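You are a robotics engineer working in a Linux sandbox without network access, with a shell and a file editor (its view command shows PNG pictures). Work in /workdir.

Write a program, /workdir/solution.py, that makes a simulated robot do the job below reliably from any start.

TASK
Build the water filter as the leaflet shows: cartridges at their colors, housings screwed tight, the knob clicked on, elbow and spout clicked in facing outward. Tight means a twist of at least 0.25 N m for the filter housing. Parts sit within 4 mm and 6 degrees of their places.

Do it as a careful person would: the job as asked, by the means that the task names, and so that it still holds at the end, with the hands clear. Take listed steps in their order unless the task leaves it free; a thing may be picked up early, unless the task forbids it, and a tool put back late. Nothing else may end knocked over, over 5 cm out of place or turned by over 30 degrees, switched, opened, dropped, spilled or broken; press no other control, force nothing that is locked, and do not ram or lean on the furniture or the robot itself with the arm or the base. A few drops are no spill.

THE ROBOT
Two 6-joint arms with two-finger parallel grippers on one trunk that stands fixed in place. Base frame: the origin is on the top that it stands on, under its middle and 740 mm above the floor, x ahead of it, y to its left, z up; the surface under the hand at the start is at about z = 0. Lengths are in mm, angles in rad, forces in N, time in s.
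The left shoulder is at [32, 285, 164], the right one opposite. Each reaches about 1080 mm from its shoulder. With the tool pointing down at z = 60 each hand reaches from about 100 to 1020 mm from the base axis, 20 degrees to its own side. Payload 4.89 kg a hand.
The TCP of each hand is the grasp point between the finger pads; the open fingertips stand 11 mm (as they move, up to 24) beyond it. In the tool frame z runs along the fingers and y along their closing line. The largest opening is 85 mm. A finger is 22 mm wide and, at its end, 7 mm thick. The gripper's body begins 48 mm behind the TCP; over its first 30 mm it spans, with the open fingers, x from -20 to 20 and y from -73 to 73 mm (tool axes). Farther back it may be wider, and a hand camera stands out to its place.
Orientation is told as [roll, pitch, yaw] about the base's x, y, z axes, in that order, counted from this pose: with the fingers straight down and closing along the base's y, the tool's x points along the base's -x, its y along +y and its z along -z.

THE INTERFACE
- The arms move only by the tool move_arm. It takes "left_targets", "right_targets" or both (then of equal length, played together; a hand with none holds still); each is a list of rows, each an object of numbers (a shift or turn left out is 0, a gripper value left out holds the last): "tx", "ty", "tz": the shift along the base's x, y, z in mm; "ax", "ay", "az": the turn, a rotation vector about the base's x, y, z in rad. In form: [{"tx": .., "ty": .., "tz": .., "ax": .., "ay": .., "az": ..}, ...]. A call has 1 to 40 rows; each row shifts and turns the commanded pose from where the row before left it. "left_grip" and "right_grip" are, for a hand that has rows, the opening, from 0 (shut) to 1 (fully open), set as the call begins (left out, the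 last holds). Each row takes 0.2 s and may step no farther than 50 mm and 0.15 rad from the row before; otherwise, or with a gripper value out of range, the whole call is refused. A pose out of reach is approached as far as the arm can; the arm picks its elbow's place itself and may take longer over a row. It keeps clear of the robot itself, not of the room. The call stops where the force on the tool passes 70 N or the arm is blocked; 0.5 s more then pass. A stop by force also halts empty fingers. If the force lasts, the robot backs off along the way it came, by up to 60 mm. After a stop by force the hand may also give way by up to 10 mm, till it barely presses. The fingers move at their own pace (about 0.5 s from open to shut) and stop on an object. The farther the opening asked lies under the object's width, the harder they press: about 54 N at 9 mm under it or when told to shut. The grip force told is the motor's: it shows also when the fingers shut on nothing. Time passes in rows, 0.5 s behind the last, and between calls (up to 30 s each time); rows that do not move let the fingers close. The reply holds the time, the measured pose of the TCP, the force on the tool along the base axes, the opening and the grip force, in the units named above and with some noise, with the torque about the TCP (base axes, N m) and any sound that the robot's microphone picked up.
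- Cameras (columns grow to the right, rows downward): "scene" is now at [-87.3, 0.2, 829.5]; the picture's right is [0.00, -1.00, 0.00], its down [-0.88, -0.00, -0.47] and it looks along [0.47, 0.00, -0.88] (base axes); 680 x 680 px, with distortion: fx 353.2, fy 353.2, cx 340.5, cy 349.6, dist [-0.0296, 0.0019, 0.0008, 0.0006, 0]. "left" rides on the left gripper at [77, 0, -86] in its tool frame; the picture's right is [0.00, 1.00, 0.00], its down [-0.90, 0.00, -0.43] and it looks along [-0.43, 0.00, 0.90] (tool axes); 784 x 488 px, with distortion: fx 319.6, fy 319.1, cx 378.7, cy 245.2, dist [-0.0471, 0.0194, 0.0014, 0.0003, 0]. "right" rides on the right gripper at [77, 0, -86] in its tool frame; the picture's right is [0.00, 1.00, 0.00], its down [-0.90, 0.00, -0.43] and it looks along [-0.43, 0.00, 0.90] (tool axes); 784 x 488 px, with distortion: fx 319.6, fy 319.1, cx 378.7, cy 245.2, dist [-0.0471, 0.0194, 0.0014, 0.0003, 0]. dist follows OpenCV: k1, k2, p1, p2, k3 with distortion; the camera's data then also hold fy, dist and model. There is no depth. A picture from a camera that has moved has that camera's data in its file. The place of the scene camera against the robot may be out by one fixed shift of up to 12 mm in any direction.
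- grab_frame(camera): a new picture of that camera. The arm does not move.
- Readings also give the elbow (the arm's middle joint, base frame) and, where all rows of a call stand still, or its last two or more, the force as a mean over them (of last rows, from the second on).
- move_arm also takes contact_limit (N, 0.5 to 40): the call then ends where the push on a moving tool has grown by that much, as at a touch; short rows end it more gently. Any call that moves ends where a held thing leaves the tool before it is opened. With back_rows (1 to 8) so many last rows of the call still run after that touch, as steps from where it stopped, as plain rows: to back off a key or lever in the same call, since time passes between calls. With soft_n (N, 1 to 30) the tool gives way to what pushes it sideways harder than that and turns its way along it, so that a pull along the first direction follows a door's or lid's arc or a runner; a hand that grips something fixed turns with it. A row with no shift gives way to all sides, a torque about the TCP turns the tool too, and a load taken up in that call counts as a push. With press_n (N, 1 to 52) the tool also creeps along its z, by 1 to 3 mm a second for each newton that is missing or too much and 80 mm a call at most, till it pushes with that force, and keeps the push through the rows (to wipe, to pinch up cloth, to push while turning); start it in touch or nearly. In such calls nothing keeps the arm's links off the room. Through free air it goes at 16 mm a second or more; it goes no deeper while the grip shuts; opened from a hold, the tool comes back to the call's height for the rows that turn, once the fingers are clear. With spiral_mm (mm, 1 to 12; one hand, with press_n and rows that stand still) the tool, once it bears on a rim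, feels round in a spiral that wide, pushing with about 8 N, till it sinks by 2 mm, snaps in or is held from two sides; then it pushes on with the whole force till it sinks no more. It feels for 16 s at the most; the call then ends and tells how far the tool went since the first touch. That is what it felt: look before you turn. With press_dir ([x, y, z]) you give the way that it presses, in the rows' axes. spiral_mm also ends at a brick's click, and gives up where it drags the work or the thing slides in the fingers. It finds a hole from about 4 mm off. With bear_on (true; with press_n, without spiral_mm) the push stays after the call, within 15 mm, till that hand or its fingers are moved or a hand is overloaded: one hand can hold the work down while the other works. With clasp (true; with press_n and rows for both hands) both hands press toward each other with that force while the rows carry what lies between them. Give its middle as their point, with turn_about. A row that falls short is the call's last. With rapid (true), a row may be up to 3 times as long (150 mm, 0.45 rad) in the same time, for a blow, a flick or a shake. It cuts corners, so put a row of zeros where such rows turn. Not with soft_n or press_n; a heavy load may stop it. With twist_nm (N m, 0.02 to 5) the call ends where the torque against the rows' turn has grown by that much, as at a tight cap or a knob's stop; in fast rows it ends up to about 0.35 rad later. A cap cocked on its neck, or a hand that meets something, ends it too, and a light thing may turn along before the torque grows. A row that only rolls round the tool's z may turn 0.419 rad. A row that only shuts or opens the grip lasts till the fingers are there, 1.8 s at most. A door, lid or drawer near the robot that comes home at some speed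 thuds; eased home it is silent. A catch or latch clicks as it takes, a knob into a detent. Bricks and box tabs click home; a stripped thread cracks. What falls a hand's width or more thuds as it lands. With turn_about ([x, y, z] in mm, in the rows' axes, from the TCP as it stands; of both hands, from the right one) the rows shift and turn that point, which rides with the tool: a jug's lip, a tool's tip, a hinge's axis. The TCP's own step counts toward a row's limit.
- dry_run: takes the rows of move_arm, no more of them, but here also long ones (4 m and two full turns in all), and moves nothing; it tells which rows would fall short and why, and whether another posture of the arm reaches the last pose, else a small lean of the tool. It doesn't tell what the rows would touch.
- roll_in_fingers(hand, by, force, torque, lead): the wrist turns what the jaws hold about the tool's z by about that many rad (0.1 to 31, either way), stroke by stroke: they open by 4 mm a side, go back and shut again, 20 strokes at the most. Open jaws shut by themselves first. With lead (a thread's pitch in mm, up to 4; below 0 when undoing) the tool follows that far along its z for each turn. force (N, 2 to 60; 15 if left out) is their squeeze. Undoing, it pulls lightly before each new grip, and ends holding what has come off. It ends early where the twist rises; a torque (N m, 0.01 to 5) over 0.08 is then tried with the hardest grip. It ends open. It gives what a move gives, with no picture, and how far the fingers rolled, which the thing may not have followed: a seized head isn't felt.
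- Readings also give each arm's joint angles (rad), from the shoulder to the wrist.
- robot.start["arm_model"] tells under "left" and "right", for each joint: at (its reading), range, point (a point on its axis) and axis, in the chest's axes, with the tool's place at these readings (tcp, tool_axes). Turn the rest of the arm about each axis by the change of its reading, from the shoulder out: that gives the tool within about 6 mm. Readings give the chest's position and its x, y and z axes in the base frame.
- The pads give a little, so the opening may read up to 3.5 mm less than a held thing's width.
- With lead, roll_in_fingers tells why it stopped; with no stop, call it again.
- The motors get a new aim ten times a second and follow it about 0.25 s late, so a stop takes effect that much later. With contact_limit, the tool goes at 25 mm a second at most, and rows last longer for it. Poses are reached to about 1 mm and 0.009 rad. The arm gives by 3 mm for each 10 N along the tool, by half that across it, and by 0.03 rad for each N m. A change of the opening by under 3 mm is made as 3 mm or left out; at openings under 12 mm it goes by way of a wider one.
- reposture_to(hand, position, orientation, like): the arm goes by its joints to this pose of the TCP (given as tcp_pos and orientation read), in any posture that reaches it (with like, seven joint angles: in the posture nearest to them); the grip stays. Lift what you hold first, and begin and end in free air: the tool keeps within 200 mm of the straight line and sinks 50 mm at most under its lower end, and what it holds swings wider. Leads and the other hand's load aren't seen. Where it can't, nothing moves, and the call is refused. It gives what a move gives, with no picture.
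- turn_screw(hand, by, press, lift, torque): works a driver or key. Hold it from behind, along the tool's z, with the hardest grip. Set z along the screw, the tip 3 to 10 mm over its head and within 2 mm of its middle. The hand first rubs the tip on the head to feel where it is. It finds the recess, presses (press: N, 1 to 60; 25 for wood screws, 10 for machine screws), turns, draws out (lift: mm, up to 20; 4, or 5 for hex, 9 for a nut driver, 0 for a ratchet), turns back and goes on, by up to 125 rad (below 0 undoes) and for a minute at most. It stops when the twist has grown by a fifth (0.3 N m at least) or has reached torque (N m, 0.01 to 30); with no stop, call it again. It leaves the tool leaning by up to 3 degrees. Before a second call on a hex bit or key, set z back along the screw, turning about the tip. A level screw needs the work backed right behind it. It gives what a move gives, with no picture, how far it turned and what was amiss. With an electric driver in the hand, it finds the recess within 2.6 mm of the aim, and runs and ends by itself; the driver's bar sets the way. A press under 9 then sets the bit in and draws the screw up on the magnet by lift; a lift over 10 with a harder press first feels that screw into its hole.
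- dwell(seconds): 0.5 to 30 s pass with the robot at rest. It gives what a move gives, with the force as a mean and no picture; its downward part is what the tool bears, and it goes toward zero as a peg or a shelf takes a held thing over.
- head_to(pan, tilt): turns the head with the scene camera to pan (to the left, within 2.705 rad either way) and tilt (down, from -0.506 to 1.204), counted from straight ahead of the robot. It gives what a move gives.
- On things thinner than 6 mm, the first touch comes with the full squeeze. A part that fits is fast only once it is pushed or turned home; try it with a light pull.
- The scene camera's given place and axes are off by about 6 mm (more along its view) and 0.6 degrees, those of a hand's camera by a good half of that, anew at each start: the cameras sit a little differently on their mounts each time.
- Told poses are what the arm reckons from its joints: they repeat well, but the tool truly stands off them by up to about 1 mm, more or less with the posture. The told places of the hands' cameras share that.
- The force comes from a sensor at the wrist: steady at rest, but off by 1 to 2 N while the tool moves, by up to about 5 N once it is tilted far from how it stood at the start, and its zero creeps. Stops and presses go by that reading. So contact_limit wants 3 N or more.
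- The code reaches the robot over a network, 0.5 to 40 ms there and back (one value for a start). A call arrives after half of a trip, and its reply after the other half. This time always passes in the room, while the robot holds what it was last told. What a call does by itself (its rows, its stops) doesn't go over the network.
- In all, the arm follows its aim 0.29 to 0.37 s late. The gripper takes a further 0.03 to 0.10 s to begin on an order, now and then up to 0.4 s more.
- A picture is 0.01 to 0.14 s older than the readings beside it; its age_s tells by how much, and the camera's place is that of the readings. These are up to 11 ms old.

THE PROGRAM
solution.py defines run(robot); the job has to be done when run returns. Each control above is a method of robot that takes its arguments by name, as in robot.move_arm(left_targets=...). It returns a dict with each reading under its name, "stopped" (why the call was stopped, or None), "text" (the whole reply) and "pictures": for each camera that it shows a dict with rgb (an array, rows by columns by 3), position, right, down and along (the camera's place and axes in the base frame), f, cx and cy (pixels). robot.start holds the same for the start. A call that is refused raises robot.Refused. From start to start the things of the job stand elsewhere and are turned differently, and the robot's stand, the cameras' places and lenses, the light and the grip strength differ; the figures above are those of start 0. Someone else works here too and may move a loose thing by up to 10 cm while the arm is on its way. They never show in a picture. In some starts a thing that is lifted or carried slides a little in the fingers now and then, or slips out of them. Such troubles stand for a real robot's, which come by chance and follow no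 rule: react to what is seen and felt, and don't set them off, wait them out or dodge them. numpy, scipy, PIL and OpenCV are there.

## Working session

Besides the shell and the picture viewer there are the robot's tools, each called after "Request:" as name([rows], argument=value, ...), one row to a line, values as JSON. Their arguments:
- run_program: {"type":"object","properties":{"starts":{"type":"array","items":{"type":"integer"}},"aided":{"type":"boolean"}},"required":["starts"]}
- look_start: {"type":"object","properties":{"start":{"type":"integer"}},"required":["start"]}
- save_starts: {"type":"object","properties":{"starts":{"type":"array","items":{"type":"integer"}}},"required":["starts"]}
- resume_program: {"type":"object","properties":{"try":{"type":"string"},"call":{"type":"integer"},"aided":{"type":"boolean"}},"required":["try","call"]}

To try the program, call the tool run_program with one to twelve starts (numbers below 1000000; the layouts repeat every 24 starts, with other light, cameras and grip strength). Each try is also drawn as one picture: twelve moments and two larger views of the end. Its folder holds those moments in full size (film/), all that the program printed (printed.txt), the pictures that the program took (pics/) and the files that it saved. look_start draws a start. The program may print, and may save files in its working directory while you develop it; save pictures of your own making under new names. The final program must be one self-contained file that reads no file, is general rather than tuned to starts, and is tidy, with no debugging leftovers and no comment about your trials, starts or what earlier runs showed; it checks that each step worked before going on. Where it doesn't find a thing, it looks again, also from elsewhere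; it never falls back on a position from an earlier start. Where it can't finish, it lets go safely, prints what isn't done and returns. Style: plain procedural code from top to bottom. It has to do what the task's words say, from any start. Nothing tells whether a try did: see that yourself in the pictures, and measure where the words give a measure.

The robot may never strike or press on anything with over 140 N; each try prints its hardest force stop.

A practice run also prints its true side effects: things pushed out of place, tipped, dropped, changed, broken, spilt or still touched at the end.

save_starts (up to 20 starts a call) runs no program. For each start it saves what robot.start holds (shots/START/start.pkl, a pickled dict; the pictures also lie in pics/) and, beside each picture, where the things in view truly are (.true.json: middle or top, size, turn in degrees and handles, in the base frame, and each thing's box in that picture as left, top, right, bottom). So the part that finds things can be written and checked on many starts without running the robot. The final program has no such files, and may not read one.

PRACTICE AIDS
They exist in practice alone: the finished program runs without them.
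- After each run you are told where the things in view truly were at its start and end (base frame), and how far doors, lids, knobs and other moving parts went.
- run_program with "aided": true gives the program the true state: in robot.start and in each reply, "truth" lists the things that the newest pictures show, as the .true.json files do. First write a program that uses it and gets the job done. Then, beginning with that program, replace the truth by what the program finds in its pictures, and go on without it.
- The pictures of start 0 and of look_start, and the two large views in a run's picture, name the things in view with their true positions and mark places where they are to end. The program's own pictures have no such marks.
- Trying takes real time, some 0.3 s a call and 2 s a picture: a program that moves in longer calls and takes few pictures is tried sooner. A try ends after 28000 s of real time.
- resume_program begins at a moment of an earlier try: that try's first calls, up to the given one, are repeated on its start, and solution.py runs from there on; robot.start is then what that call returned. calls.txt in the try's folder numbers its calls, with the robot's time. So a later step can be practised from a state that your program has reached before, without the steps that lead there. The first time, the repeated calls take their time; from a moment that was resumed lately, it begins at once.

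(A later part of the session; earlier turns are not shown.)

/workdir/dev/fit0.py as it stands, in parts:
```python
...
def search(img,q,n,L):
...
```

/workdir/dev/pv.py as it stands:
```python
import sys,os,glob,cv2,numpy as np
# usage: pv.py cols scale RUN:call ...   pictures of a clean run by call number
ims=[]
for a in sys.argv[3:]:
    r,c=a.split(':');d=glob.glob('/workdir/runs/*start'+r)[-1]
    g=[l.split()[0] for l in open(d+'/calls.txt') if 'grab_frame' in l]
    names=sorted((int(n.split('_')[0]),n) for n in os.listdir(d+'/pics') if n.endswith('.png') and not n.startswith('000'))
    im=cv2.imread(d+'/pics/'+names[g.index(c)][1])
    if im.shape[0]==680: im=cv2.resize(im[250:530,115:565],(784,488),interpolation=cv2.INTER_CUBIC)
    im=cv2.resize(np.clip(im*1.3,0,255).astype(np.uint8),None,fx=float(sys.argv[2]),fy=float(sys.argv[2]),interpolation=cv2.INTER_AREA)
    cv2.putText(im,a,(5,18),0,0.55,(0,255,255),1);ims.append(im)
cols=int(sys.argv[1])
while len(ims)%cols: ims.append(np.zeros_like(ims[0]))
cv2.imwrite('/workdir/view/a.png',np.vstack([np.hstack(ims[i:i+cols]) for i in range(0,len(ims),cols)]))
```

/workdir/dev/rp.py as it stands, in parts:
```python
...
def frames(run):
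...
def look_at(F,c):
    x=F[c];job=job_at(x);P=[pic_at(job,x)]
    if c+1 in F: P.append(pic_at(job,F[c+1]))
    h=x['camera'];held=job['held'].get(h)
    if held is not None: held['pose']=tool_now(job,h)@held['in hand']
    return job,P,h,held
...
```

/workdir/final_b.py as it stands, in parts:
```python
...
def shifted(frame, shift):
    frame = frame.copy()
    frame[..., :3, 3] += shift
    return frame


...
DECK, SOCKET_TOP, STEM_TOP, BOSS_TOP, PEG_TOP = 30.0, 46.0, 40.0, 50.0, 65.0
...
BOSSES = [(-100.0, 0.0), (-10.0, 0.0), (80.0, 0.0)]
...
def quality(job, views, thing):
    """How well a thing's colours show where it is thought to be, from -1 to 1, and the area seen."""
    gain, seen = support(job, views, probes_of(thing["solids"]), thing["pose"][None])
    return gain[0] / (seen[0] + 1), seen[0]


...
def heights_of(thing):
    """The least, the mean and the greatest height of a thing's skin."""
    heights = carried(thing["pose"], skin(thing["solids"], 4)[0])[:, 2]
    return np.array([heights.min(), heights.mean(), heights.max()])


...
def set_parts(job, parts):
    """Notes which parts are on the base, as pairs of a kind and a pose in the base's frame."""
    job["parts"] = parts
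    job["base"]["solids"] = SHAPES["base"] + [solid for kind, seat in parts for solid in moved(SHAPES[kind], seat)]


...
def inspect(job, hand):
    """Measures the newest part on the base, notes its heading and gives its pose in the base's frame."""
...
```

View /workdir/runs/060_start504/film.png

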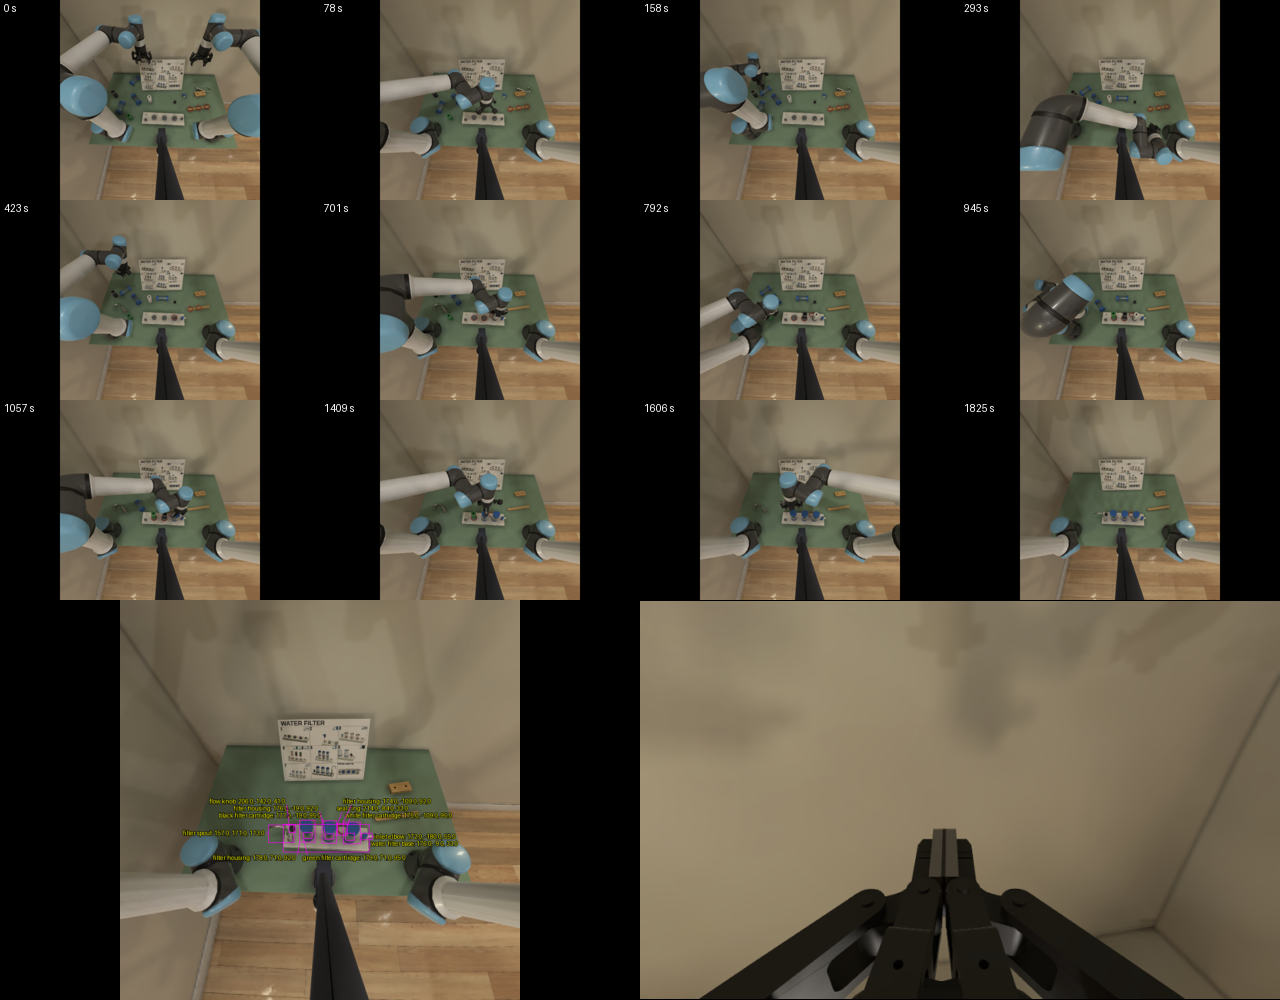

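```bash
cd /workdir && sed -n 85,260p runs/060_start504/calls.txt | awk '{printf "%s:%s%s ", $1, int($2), ($4=="grab_frame"?"G":"")} NF>4 {printf "[%s] ", $0}' | fold -w 220; echo; python3 - <<'E'
import os
d='/workdir/runs/060_start504'
g=[l.split()[0] for l in open(d+'/calls.txt') if 'grab_frame' in l]
names=sorted((int(n.split('_')[0]),n) for n in os.listdir(d+'/pics') if n.endswith('.png') and not n.startswith('000'))
print(' '.join('%s%s'%(c,n[1].split('_')[1][0]) for c,n in zip(g,names) if 85<int(c)<300))
E
```

```text
85:261 86:261G 87:261G 88:263 89:266 90:267 91:269 92:274 93:274G 94:277 95:278 96:279 97:280 98:280G 99:282 100:283 101:284 102:285 103:290 104:291 105:292 106:293 107:297 108:297G 109:299 110:302 111:303 112:304 113:30
5 114:307 115:308 116:309 117:309G 118:311 119:314 120:314G 121:316 122:317 123:323 124:325 125:328 126:329 127:330 128:331 129:331G 130:333 131:338 132:345 133:345G 134:345G 135:348 136:349 137:354 138:355 139:356 140:3
59 141:367 142:369 143:370 144:376 145:376G 146:383 147:383G 148:386 149:386G 150:389 151:389G 152:394 153:399 154:399G 155:402 156:402G 157:404 158:404G 159:423 160:423G 161:427 162:427G 163:435 164:435G 165:441 166:441
G 167:449 168:449G 169:453 170:454G 171:459 172:464 173:464G 174:469 175:469G 176:476 177:476G 178:481 179:481G 180:485 181:486G 182:493 183:493G 184:523G 185:525 186:527 187:527G 188:529 189:530 190:535 191:536 192:537 
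193:538 194:544 195:545 196:546 197:546G 198:548 199:553 200:553G 201:553G 202:556 203:561 204:562 205:563 206:564 207:565 208:566 209:568 210:575 211:575G 212:578 213:579 214:580 215:581 216:581G 217:583 218:583G 219:58
5 220:586 221:587 222:588 223:591 224:591G 225:593 226:594 227:595 228:597 229:597G 230:599 231:607 232:610 233:610G 234:610G 235:613 236:614 237:615 238:616 239:622 240:623 241:624 242:626 243:635 244:635G 245:638 246:6
38G 247:640 248:641 249:642 250:645 251:645G 252:647 253:648 254:649 255:651 256:651G 257:653 258:658 259:663 260:663G 
86l 87s 93l 98l 108l 117l 120l 129l 133r 134s 145s 147r 149r 151r 154l 156l 158l 160l 162l 164l 166l 168l 170l 173r 175r 177r 179r 181r 183r 184r 187r 197r 200r 201s 211r 216r 218r 224r 229r 233r 234s 244r 246r 251r 256r 260l 261s 268l 273l 280l 287l 290l 294l 299l
```

```bash
cd /workdir && python3 dev/pv.py 3 0.6 504:145 504:160 504:162 504:166 504:168 504:173 504:175 504:177 504:179 504:181 504:183 504:184
```

```text
(no output)
```

View /workdir/view/a.png

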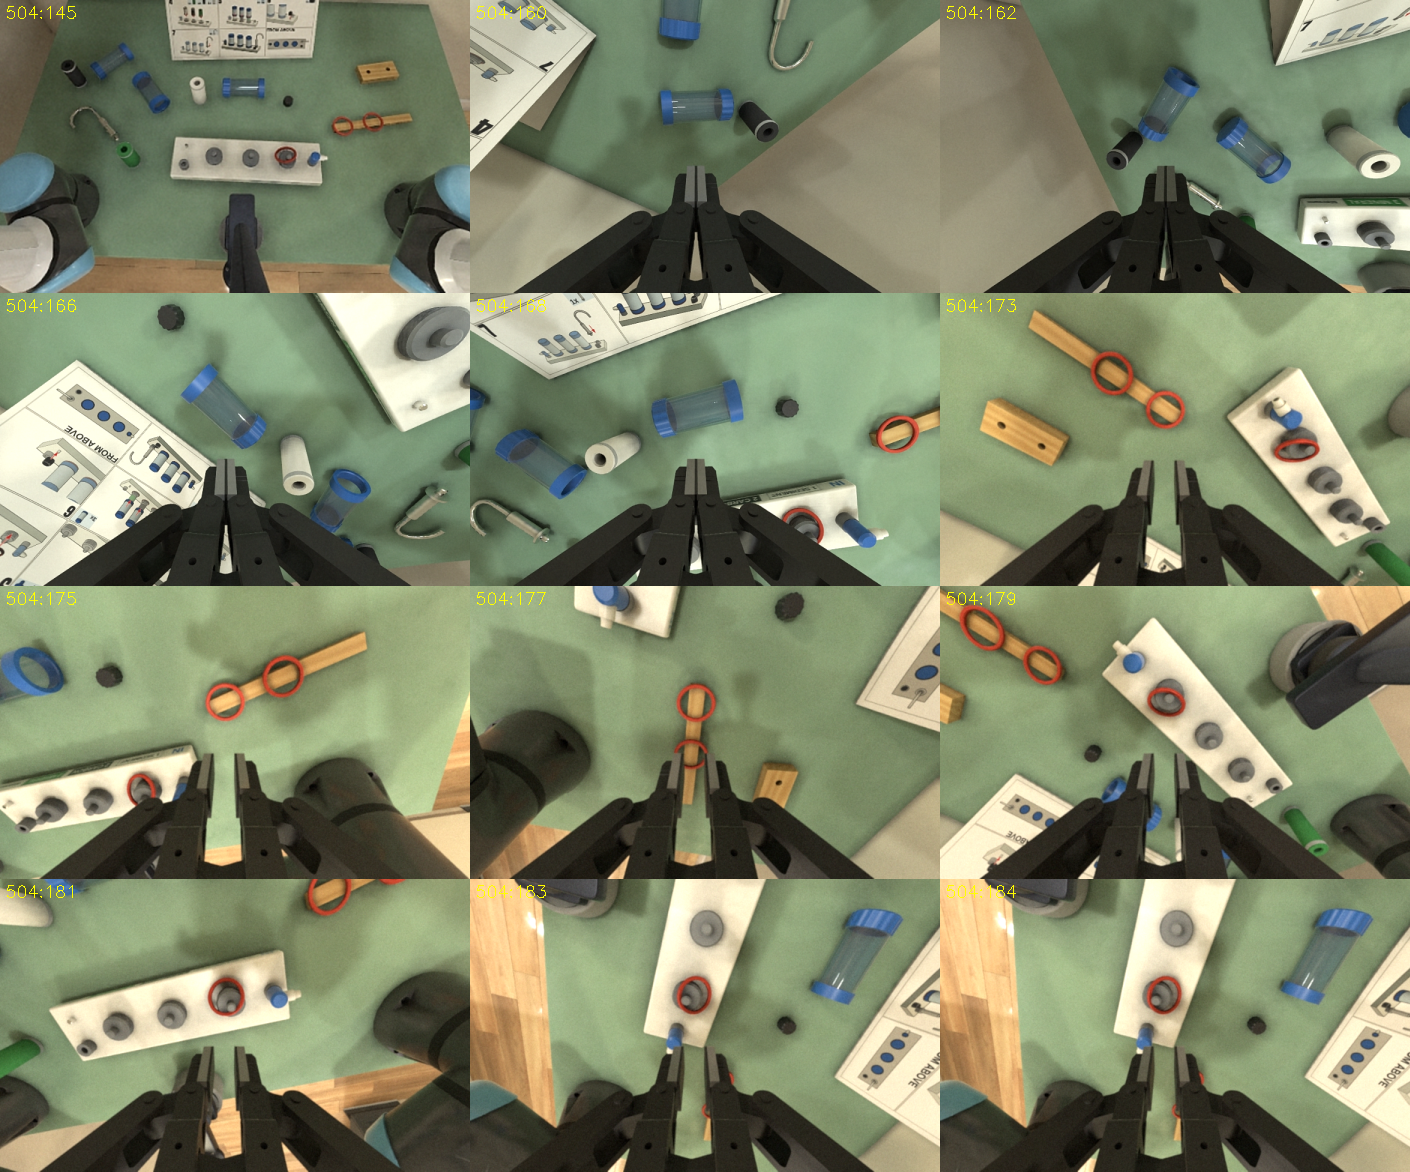

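```bash
cd /workdir && python3 dev/pv.py 2 0.85 504:184 504:187 504:197 504:200 504:201 504:211
```

```text
(no output)
```

View /workdir/view/a.png

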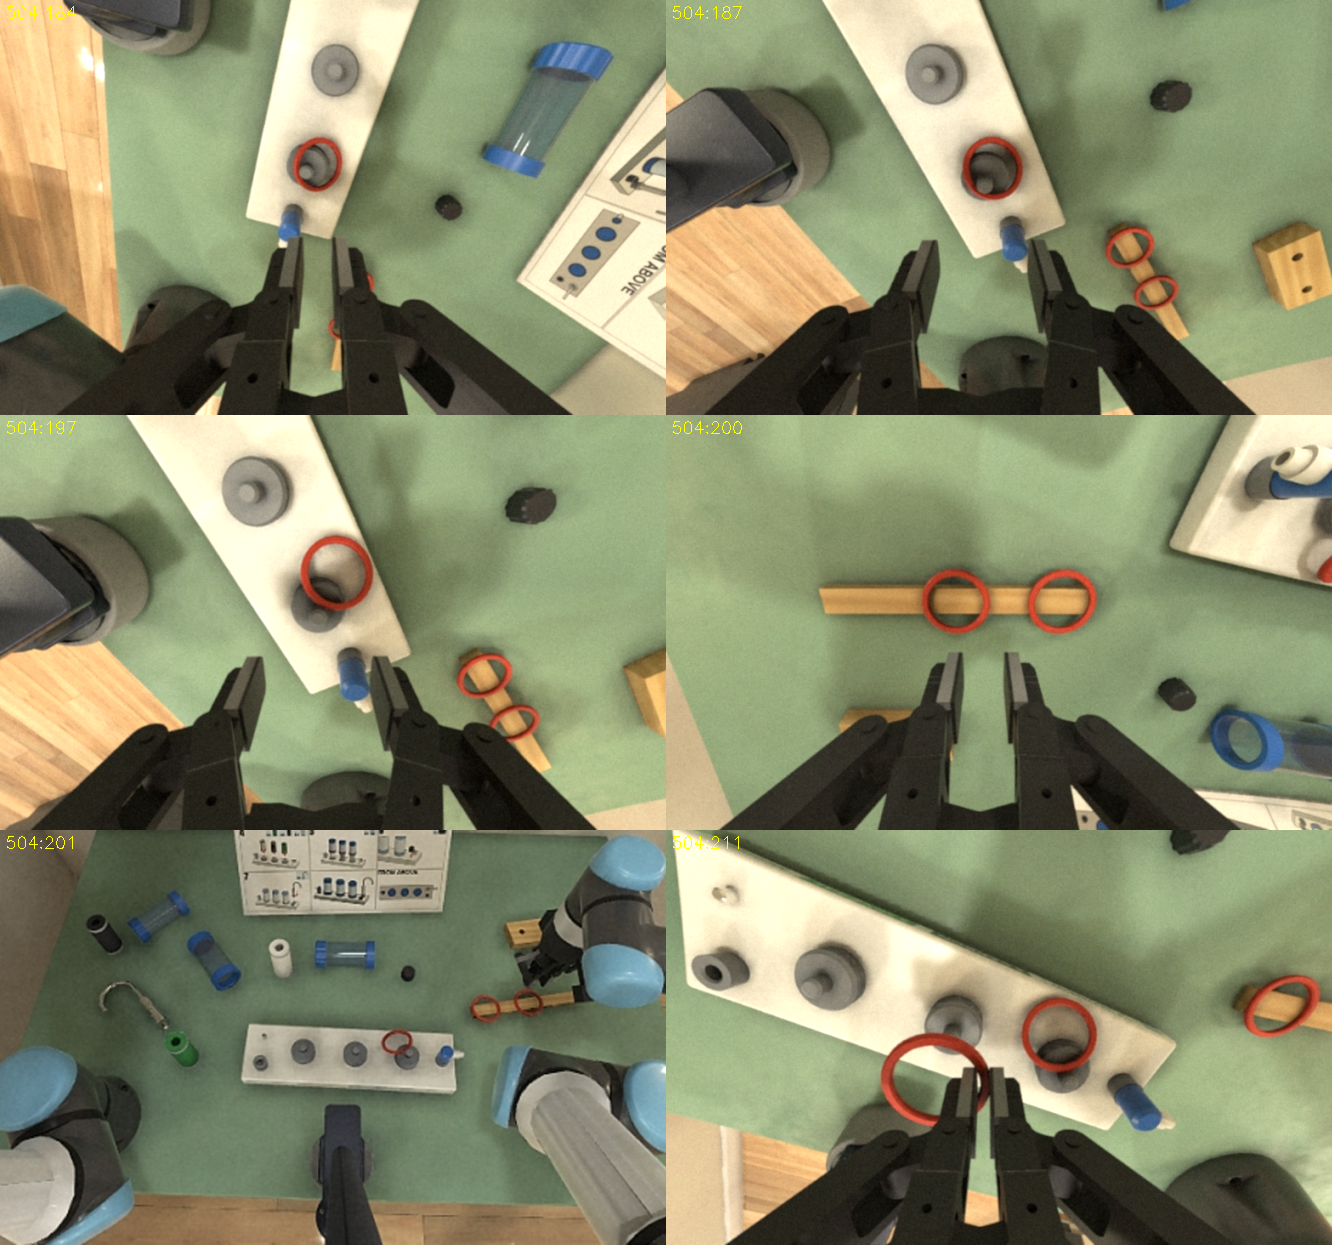

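```bash
cd /workdir && cat dev/rp.py dev/r4.py dev/shim.py dev/x7.py dev/i1.py; ls -d runs/05[4589]* | wc -l; cat runs/060_start504/pics/$(ls runs/060_start504/pics | grep json | sed -n 5p) | head -c 900
```

```text
exec(open('/workdir/dev/vlib.py').read())
import os,copy
def frames(run):
    run=sorted(glob.glob('/workdir/runs/%s*'%run))[0];F=[]
    with open(run+'/frames.pkl','rb') as f:
        while True:
            try: x=pickle.load(f)
            except EOFError: break
            x['run']=run;F.append(x)
    names=sorted((int(n.split('_')[0]),n) for n in os.listdir(run+'/pics') if n.endswith('.png') and not n.startswith('000'))
    for x,(i,n) in zip(F,names): x['file']=run+'/pics/'+n;assert x['camera'] in n,(x['call'],n)
    return {x['call']:x for x in F}
RECAL=pickle.load(open('/workdir/view/mounts.pkl','rb'))
def job_at(x):
    job=fakejob();job.update(copy.deepcopy(x['job']));job['reading']=x['before']
    job['things']=[job['base'] if k=='base' else new_thing(k,p) for k,p in x['things'] if k!='unseen']
    set_parts(job,job['parts']);job['mounts']=copy.deepcopy(RECAL.get(x['run'],job['mounts']))
    for u in job['held'].values():
        if u: u['solids']=SHAPES[u['kind']]
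    job['table']=np.array([0,-600.]),np.array([740,600.])
    return job
def pic_at(job,x):
    return read_picture(job,x['camera'],dict(x['pic'],rgb=cv2.imread(x['file'])[:,:,::-1].copy()))
def look_at(F,c):
    x=F[c];job=job_at(x);P=[pic_at(job,x)]
    if c+1 in F: P.append(pic_at(job,F[c+1]))
    h=x['camera'];held=job['held'].get(h)
    if held is not None: held['pose']=tool_now(job,h)@held['in hand']
    return job,P,h,held
def truth_of(x,name): return [t for t in x['truth'] or [] if name in t['name']]
exec(open('/workdir/dev/rp.py').read())
import re
log=lambda *a:None
res={}
for R in sorted(sum([glob.glob('/workdir/runs/%s*'%p) for p in sys.argv[1:]],[])):
    F=frames(os.path.basename(R))
    for l in open(R+'/log.txt'):
        m=re.search(r'truth ring \[.*, (\S+)\] tilt (\S+)',l)
        if m: t=min(int(m[2]),180-int(m[2]))
        if 'inspect ring' not in l: continue
        c=int(l.split()[0]);c=c if F[c]['camera']!='scene' else c-1
        job,P,h,held=look_at(F,c);job['base']['pose']=F[min([k for k in F if k>c+1],default=c)]['job']['base']['pose']
        look=lambda job,hand,wide=False:P
        f=inspect(job,h);res.setdefault(t>5,[]).append((round(np.degrees(np.arccos(min(f[2,2],1)))),round(f[2,3]-DECK)))
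for k in res: print('askew' if k else 'flat',len(res[k]),'tilt',sorted(r[0] for r in res[k]),'height',sorted(r[1] for r in res[k]))


np.set_printoptions(precision=2, suppress=True, linewidth=250)
import pickle, time
DEV = dict(calls=0, truth={}, t0=time.time())
def log(*a):
    with open('log.txt', 'a') as f: print('%4d' % DEV['calls'], *a, file=f)
    if DEV.get('job') and str(a[0]).startswith(('== step', 'TROUBLE', 'fetch')):
        pickle.dump({k: v for k, v in DEV['job'].items() if k not in ('robot', 'reading')}, open('job%d.pkl' % DEV['calls'], 'wb'))
class Watched:
    def __init__(s, r): s.r = r; s.Refused = r.Refused; s.start = r.start
    def __getattr__(s, n):
        def f(**k):
            DEV['calls'] += 1
            r = getattr(s.r, n)(**k)
            if n == 'grab_frame': DEV.setdefault('seen', []).append((DEV['calls'], r.get('truth') or []))
            if n == 'grab_frame' and r.get('truth') and DEV['job']['parts'] and k['camera'] != 'scene':
                at = (DEV['job']['base']['pose'] @ DEV['job']['parts'][-1][1])[:2, 3]; w = DEV['job']['parts'][-1][0].split()[-1]
                for t in r['truth']:
                    if w in t['name'] and length(t['centre'][:2] - at) < 40: log('      truth', w, t['centre'], 'tilt', t['tilt'], 'yaw', t['yaw'])
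            if n == 'grab_frame':
                p = dict(r['pictures'][k['camera']]); p.pop('rgb')
                with open('frames.pkl', 'ab') as g: pickle.dump(dict(call=DEV['calls'], camera=k['camera'], pic=p, truth=r.get('truth'), before={a: b for a, b in DEV['job']['reading'].items() if a not in ('pictures', 'truth', 'text', 'arm_model')}, job={a: DEV['job'][a] for a in ('mounts', 'tints', 'parts', 'held', 'base')}, things=[(t['kind'], t['pose']) for t in DEV['job']['things']]), g)
            if 'heard' in r.get('text', ''): log('   HEARD', r['text'][r['text'].index('heard'):][:60].replace('\n', ' '))
            return r
        return f
def watch(job):
    DEV['job'] = job; job['robot'] = Watched(job['robot'])

# deliberate drops, to collect pictures of dropped things
_move = move
def move(job, hand, goals, *a, **k):
    if DEV.get('drop') and job['held'][hand] is not None and len(goals) > 4:
        n = int(DEV.pop('drop') * (len(goals) - 2)) + 1
        _move(job, hand, goals[:n], *a, **k)
        log('DROP', job['held'][hand]['kind'], tool_now(job, hand)[:3, 3])
        DEV['at'] = tool_now(job, hand)[:3, 3]
        _move(job, hand, goals[n:n + 3] + [goals[min(n + 2, len(goals) - 1)]] * 5, opening=min(85, job['opening'][hand] + 12))
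        job['held'][hand] = None
        return 'dropped'
    return _move(job, hand, goals, *a, **k)
def run(robot):
    job = new_job(robot); watch(job); survey(job)
    rng = np.random.default_rng(int(abs(job['base']['pose'][0, 3] * 1000)))
    steps = [STEPS[i] for i in rng.permutation([0, 11, 7, 10, 1, 4, 4 + rng.integers(1, 3)])]
    for kind, site in steps:
        log('== step', kind)
        try:
            hand = fetch(job, things_like(job, kind), GRIPS[kind] + SPARE_GRIPS.get(kind, []), free_places(job, kind))
            before = copy.deepcopy({k: v for k, v in job.items() if k not in ('robot', 'reading')})
            DEV['drop'] = rng.uniform(0.2, 1.0)
            carry_over(job, hand, seats_at(job, kind, site))
            log('no drop')
        except (RuntimeError, robot.Refused) as e:
            log('TROUBLE', e)
        DEV.pop('drop', None)
        try:
            get_clear(job)
            first = DEV['calls']
            if 'at' not in DEV:
                survey(job); continue
            at = DEV.pop('at')
            try: survey(job)
            except RuntimeError as e: log('TROUBLE', e)
            job['things'] = besides(job['things'], UNSEEN) + [UNSEEN]
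            second = DEV['calls']
            name = {'elbow': 'inlet elbow', 'spout': 'filter spout', 'housing': 'filter housing', 'knob': 'flow knob', 'ring': 'seal ring'}.get(kind) or kind.replace(' ', ' filter ')
            T = [t for c, ts in DEV['seen'] if c > first for t in ts if t['name'] == name]
            old = [carried(t['pose'], middle_of(t['solids']))[0] for t in before['things'] if t['kind'] == kind]
            T = [t for t in T if all(length(t['centre'] - o) > 8 for o in old)]
            if T:
                t = min(T, key=lambda t: length(t['centre'][:2] - at[:2]))
                log('   landed', t['centre'], t['tilt'])
                hand = 'left' if t['centre'][1] > 0 else 'right'
                for yaw in -2.1, 0, 2.1:
                    look_down_at(job, hand, np.array(t['centre']), 170, yaw)
            pickle.dump(dict(before=before, kind=kind, first=first, second=second, last=DEV['calls'], truth=t if T else None, at=at), open('case%d.pkl' % first, 'wb'))
            job['things'] = besides(job['things'], UNSEEN)
        except (RuntimeError, robot.Refused) as e:
            log('TROUBLE', e)
import copy
exec(open('/workdir/dev/rp.py').read())
import re
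log=lambda *a:None
def run_one(R,old):
    F=frames(os.path.basename(R));out=[]
    for l in open(R+'/log.txt'):
        m=re.match(r'\s*(\d+)\s+inspect (spout|elbow)',l)
        if not m: continue
        c=int(m[1]);c=c if F[c]['camera']!='scene' else c-1
        T=truth_of(F[c],m[2])
        if not T: continue
        job,P,h,held=look_at(F,c);job['base']['pose']=F[min([k for k in F if k>c+1],default=c)]['job']['base']['pose']
        if job['parts'][-1][0]!=m[2]: continue
        globals()['look']=lambda job,hand,wide=False:P
        try: found=inspect(job,h)
        except RuntimeError: out.append(m[2][0]+'X');continue
        yaw=heading((job['base']['pose']@found)[:3,0])+(np.pi if m[2]=='elbow' else 0)
        out.append('%s%+.0f'%(m[2][0],np.degrees(wrapped(yaw-np.radians(T[0]['yaw'])))))
    return ' '.join(out)
for pat in sys.argv[1:]:
    for R in sorted(glob.glob('/workdir/runs/%s*'%pat)):
        print(os.path.basename(R),run_one(R,0),flush=True)
34
{"position": [240.0, 244.9, 287.4], "right": [-1.0, 0.0011, 0.0016], "down": [0.0018, 0.7704, 0.6376], "along": [-0.0005, 0.6376, -0.7704], "f": 319.6, "cx": 378.7, "cy": 245.2, "fy": 319.1, "dist": [-0.0471, 0.0194, 0.0014, 0.0003, 0], "model": "radial", "age_s": 0.117}
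```

```bash
cd /workdir && cat > dev/r11.py <<'E'
# colour support of the chosen pose in inspect, for all kinds; negatives: the same part supposed at a site where it is not
exec(open('/workdir/dev/rp.py').read())
import re
log=lambda *a:None
res={}
_es=edge_share
for R in sorted(sum([glob.glob('/workdir/runs/%s*'%p) for p in sys.argv[1:]],[])):
    F=frames(os.path.basename(R));t=0
    for l in open(R+'/log.txt'):
        m=re.search(r'truth ring \[.*, (\S+)\] tilt (\S+)',l)
        if m: t=min(int(m[2]),180-int(m[2]))
        if ' inspect ' not in l: continue
        c=int(l.split()[0]);c=c if F[c]['camera']!='scene' else c-1
        job,P,h,held=look_at(F,c);job['base']['pose']=F[min([k for k in F if k>c+1],default=c)]['job']['base']['pose']
        look=lambda job,hand,wide=False:P
        kind=job['parts'][-1][0]
        if kind=='housing' and c%3: continue
        def judge(tag):
            rec=[]
            globals()['edge_share']=lambda job,p,th,*a:(rec.append((_es(job,p,th,*a),th)),rec[-1][0])[1]
            try: inspect(job,h)
            except RuntimeError: pass
            s,th=max(rec,key=lambda r:r[0]*(heights_of(r[1])[0]>DECK-6))
            q=quality(job,[(p,p['free']) for p in P],th)[0]
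            res.setdefault((kind,tag),[]).append((round(s,2),round(q,2),os.path.basename(R)[-3:],c))
        parts=list(job['parts']);judge('askew' if kind=='ring' and t>5 else 'there')
        site=tuple(parts[-1][1][:2,3])
        if site in BOSSES[:2]:
            set_parts(job,parts+[(kind,shifted(parts[-1][1],(90,0,0)))]);judge('absent')
for k in sorted(res):
    a=np.array([r[:2] for r in res[k]]);print(k,len(a),'share',np.percentile(a[:,0],[0,10,50,90,100]).round(2),'colour',np.percentile(a[:,1],[0,10,50,90,100]).round(2), min(res[k],key=lambda r:r[1])[2:])
E
nproc; (time timeout 560 python3 dev/r11.py 059 055) 2>&1 | tail -30
```

```text
2
('black cartridge', 'absent') 17 share [0.09 0.11 0.16 0.27 0.43] colour [-0.53 -0.32  0.    0.11  0.16] ('404', 218)
('black cartridge', 'there') 17 share [0.62 0.69 0.76 0.81 0.83] colour [0.11 0.2  0.56 0.63 0.66] ('210', 231)
('elbow', 'there') 70 share [0.43 0.51 0.6  0.7  0.74] colour [0.43 0.51 0.66 0.69 0.72] ('413', 205)
('green cartridge', 'there') 17 share [0.58 0.61 0.71 0.81 0.85] colour [0.31 0.31 0.36 0.49 0.52] ('212', 244)
('housing', 'absent') 72 share [0.09 0.14 0.19 0.25 0.31] colour [-0.62 -0.59 -0.54 -0.45 -0.27] ('209', 450)
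('housing', 'there') 101 share [0.42 0.48 0.52 0.57 0.62] colour [0.29 0.5  0.59 0.63 0.67] ('213', 513)
('knob', 'there') 34 share [0.49 0.54 0.58 0.65 0.68] colour [-0.15  0.14  0.6   0.72  0.81] ('211', 576)
('ring', 'absent') 54 share [0.   0.18 0.26 0.34 0.45] colour [-0.49 -0.49 -0.47 -0.42  0.  ] ('208', 151)
('ring', 'askew') 32 share [0.64 0.73 0.8  0.84 0.85] colour [0.59 0.74 0.86 0.9  0.91] ('210', 148)
('ring', 'there') 51 share [0.72 0.82 0.87 0.91 0.93] colour [0.3  0.38 0.49 0.57 0.62] ('210', 121)
('spout', 'there') 71 share [0.38 0.49 0.59 0.71 0.8 ] colour [0.64 0.69 0.81 0.85 0.88] ('215', 679)
('white cartridge', 'absent') 17 share [0.1  0.1  0.21 0.27 0.29] colour [0.13 0.36 0.49 0.65 0.81] ('413', 388)
('white cartridge', 'there') 17 share [0.52 0.55 0.67 0.72 0.74] colour [0.66 0.75 0.86 0.91 0.93] ('413', 388)

real	3m24.493s
user	3m22.242s
sys	0m1.554s
```

```bash
cd /workdir && python3 - <<'E'
import glob,re,numpy as np
res={}
for d in glob.glob('/workdir/runs/0[45]*/log.txt'):
    if int(d.split('/')[3][:3])<47: continue
    for l in open(d):
        m=re.search(r'inspect (\D+?) \[(.*?)\]',l)
        if m: res.setdefault(m[1],[]).append((max(map(float,m[2].split())),d.split('/')[3],l.split()[0]))
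for k,v in res.items(): print(k,len(v),sorted(v)[:5])
E
grep -n "def inspect" -A26 src/60_looking.py; grep -n "^SEATS" -B3 -A6 src/70_grasps.py
```

```text
elbow 189 [(0.43, '055_start209', '71'), (0.45, '055_start209', '58'), (0.46, '055_start209', '79'), (0.46, '058_start405', '78'), (0.46, '059_start411', '91')]
ring 250 [(0.54, '057_start317', '176'), (0.56, '055_start215', '217'), (0.58, '047_start56', '237'), (0.62, '054_start203', '265'), (0.63, '053_start58', '221')]
white cartridge 38 [(0.48, '047_start47', '342'), (0.48, '053_start60', '446'), (0.52, '055_start208', '274'), (0.53, '052_start47', '175'), (0.55, '055_start210', '208')]
black cartridge 37 [(0.62, '055_start211', '241'), (0.63, '053_start58', '326'), (0.66, '053_start65', '441'), (0.67, '059_start403', '245'), (0.68, '053_start57', '408')]
green cartridge 37 [(0.58, '059_start403', '266'), (0.6, '055_start208', '313'), (0.62, '055_start213', '257'), (0.65, '053_start62', '335'), (0.65, '055_start209', '286')]
housing 648 [(0.4, '053_start58', '475'), (0.4, '053_start58', '529'), (0.4, '053_start58', '719'), (0.4, '054_start205', '490'), (0.41, '053_start65', '495')]
knob 64 [(0.49, '059_start410', '549'), (0.53, '054_start201', '620'), (0.53, '055_start212', '554'), (0.54, '047_start44', '677'), (0.54, '055_start212', '545')]
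spout 140 [(0.39, '059_start409', '586'), (0.43, '054_start201', '665'), (0.44, '053_start58', '1050'), (0.44, '054_start201', '674'), (0.46, '054_start201', '662')]
300:def inspect(job, hand):
301-    """Measures the newest part on the base, notes its heading and gives its pose in the base's frame."""
302-    pictures = look(job, hand)
303-    mask_hand_only(job, hand, pictures[0])
304-    part, (kind, seat) = newest_part(job), job["parts"][-1]
305-    others, axes = with_parts(job, job["parts"][:-1])["things"], part["pose"]
306-    choices = [(part, FLAT_PLAY if kind == "ring" else SEAT_PLAY)]
307-    if kind in FACING:
308-        choices.append((dict(part, pose=best_outline(job, pictures[0], part, SEAT_PLAY, axes, 1000)), SEAT_PLAY))
309-    for height in (8, 20) if kind == "ring" else ():
310-        views = [(picture, picture["free"]) for picture in pictures]
311-        askew = best_pose(job, views, part, raised(axes, height)[None], ASKEW_PLAY)
312-        choices.append((dict(part, pose=askew), ANY_WAY))
313-    shares = [edge_share(job, pictures, choice, play, others, axes) for choice, play in choices]
314-    # A ring looks much the same when it is tilted the other way, but it cannot reach into the deck.
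315-    shares = [share * (heights_of(choice)[0] > DECK - 6) for share, (choice, _) in zip(shares, choices)]
316-    log("  inspect", kind, np.array(shares), *[twist_of(inverse(axes) @ t[0]["pose"]) * (1, 1, 1, 57, 57, 57) for t in choices])
317-    if max(shares) < 0.25:
318-        set_parts(job, job["parts"][:-1])
319-        raise RuntimeError("the %s is not on the base" % kind)
320-    found = inverse(job["base"]["pose"]) @ choices[np.argmax(shares)][0]["pose"]
321-    reseat(job, pose(seat[:3, 3], (0, 0, heading(found[:3, 0]))))
322-    return found
39-             "spout": new_hold((9, 0, 133), 8, turns=(0,), gap=20)}
40-PRESSING_GRIP = new_hold((-3, 0, 106), 8, turns=(0,), gap=20)
41-# The heights over the table at which a part's foot first meets the base or what is on it, is let go, and ends.
42:SEATS = {"elbow": (SOCKET_TOP, 35.5, 32), "ring": (PEG_TOP, 60.8, DECK), "housing": (140, 44.5, 35),
43-         "knob": (STEM_TOP, 32.5, DECK), "spout": (SOCKET_TOP, 35.5, 32)}
44:SEATS.update({kind: (PEG_TOP, 50, 50) for kind in CARTRIDGES})
45-HOVER, STAND_OFF, LIFT, DRAG_SLACK = 8.0, 90.0, 35.0, 9.0
46-TABLE_MIDDLE = np.array([380.0, 0.0, 0.0])
47-LEAST_ROOM, GOOD_ROOM, BEST_MERIT, FAIR_MERIT = 2.0, 7.0, 8.6, 7.0
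48-
49-
50-def all_holds(kind):
```

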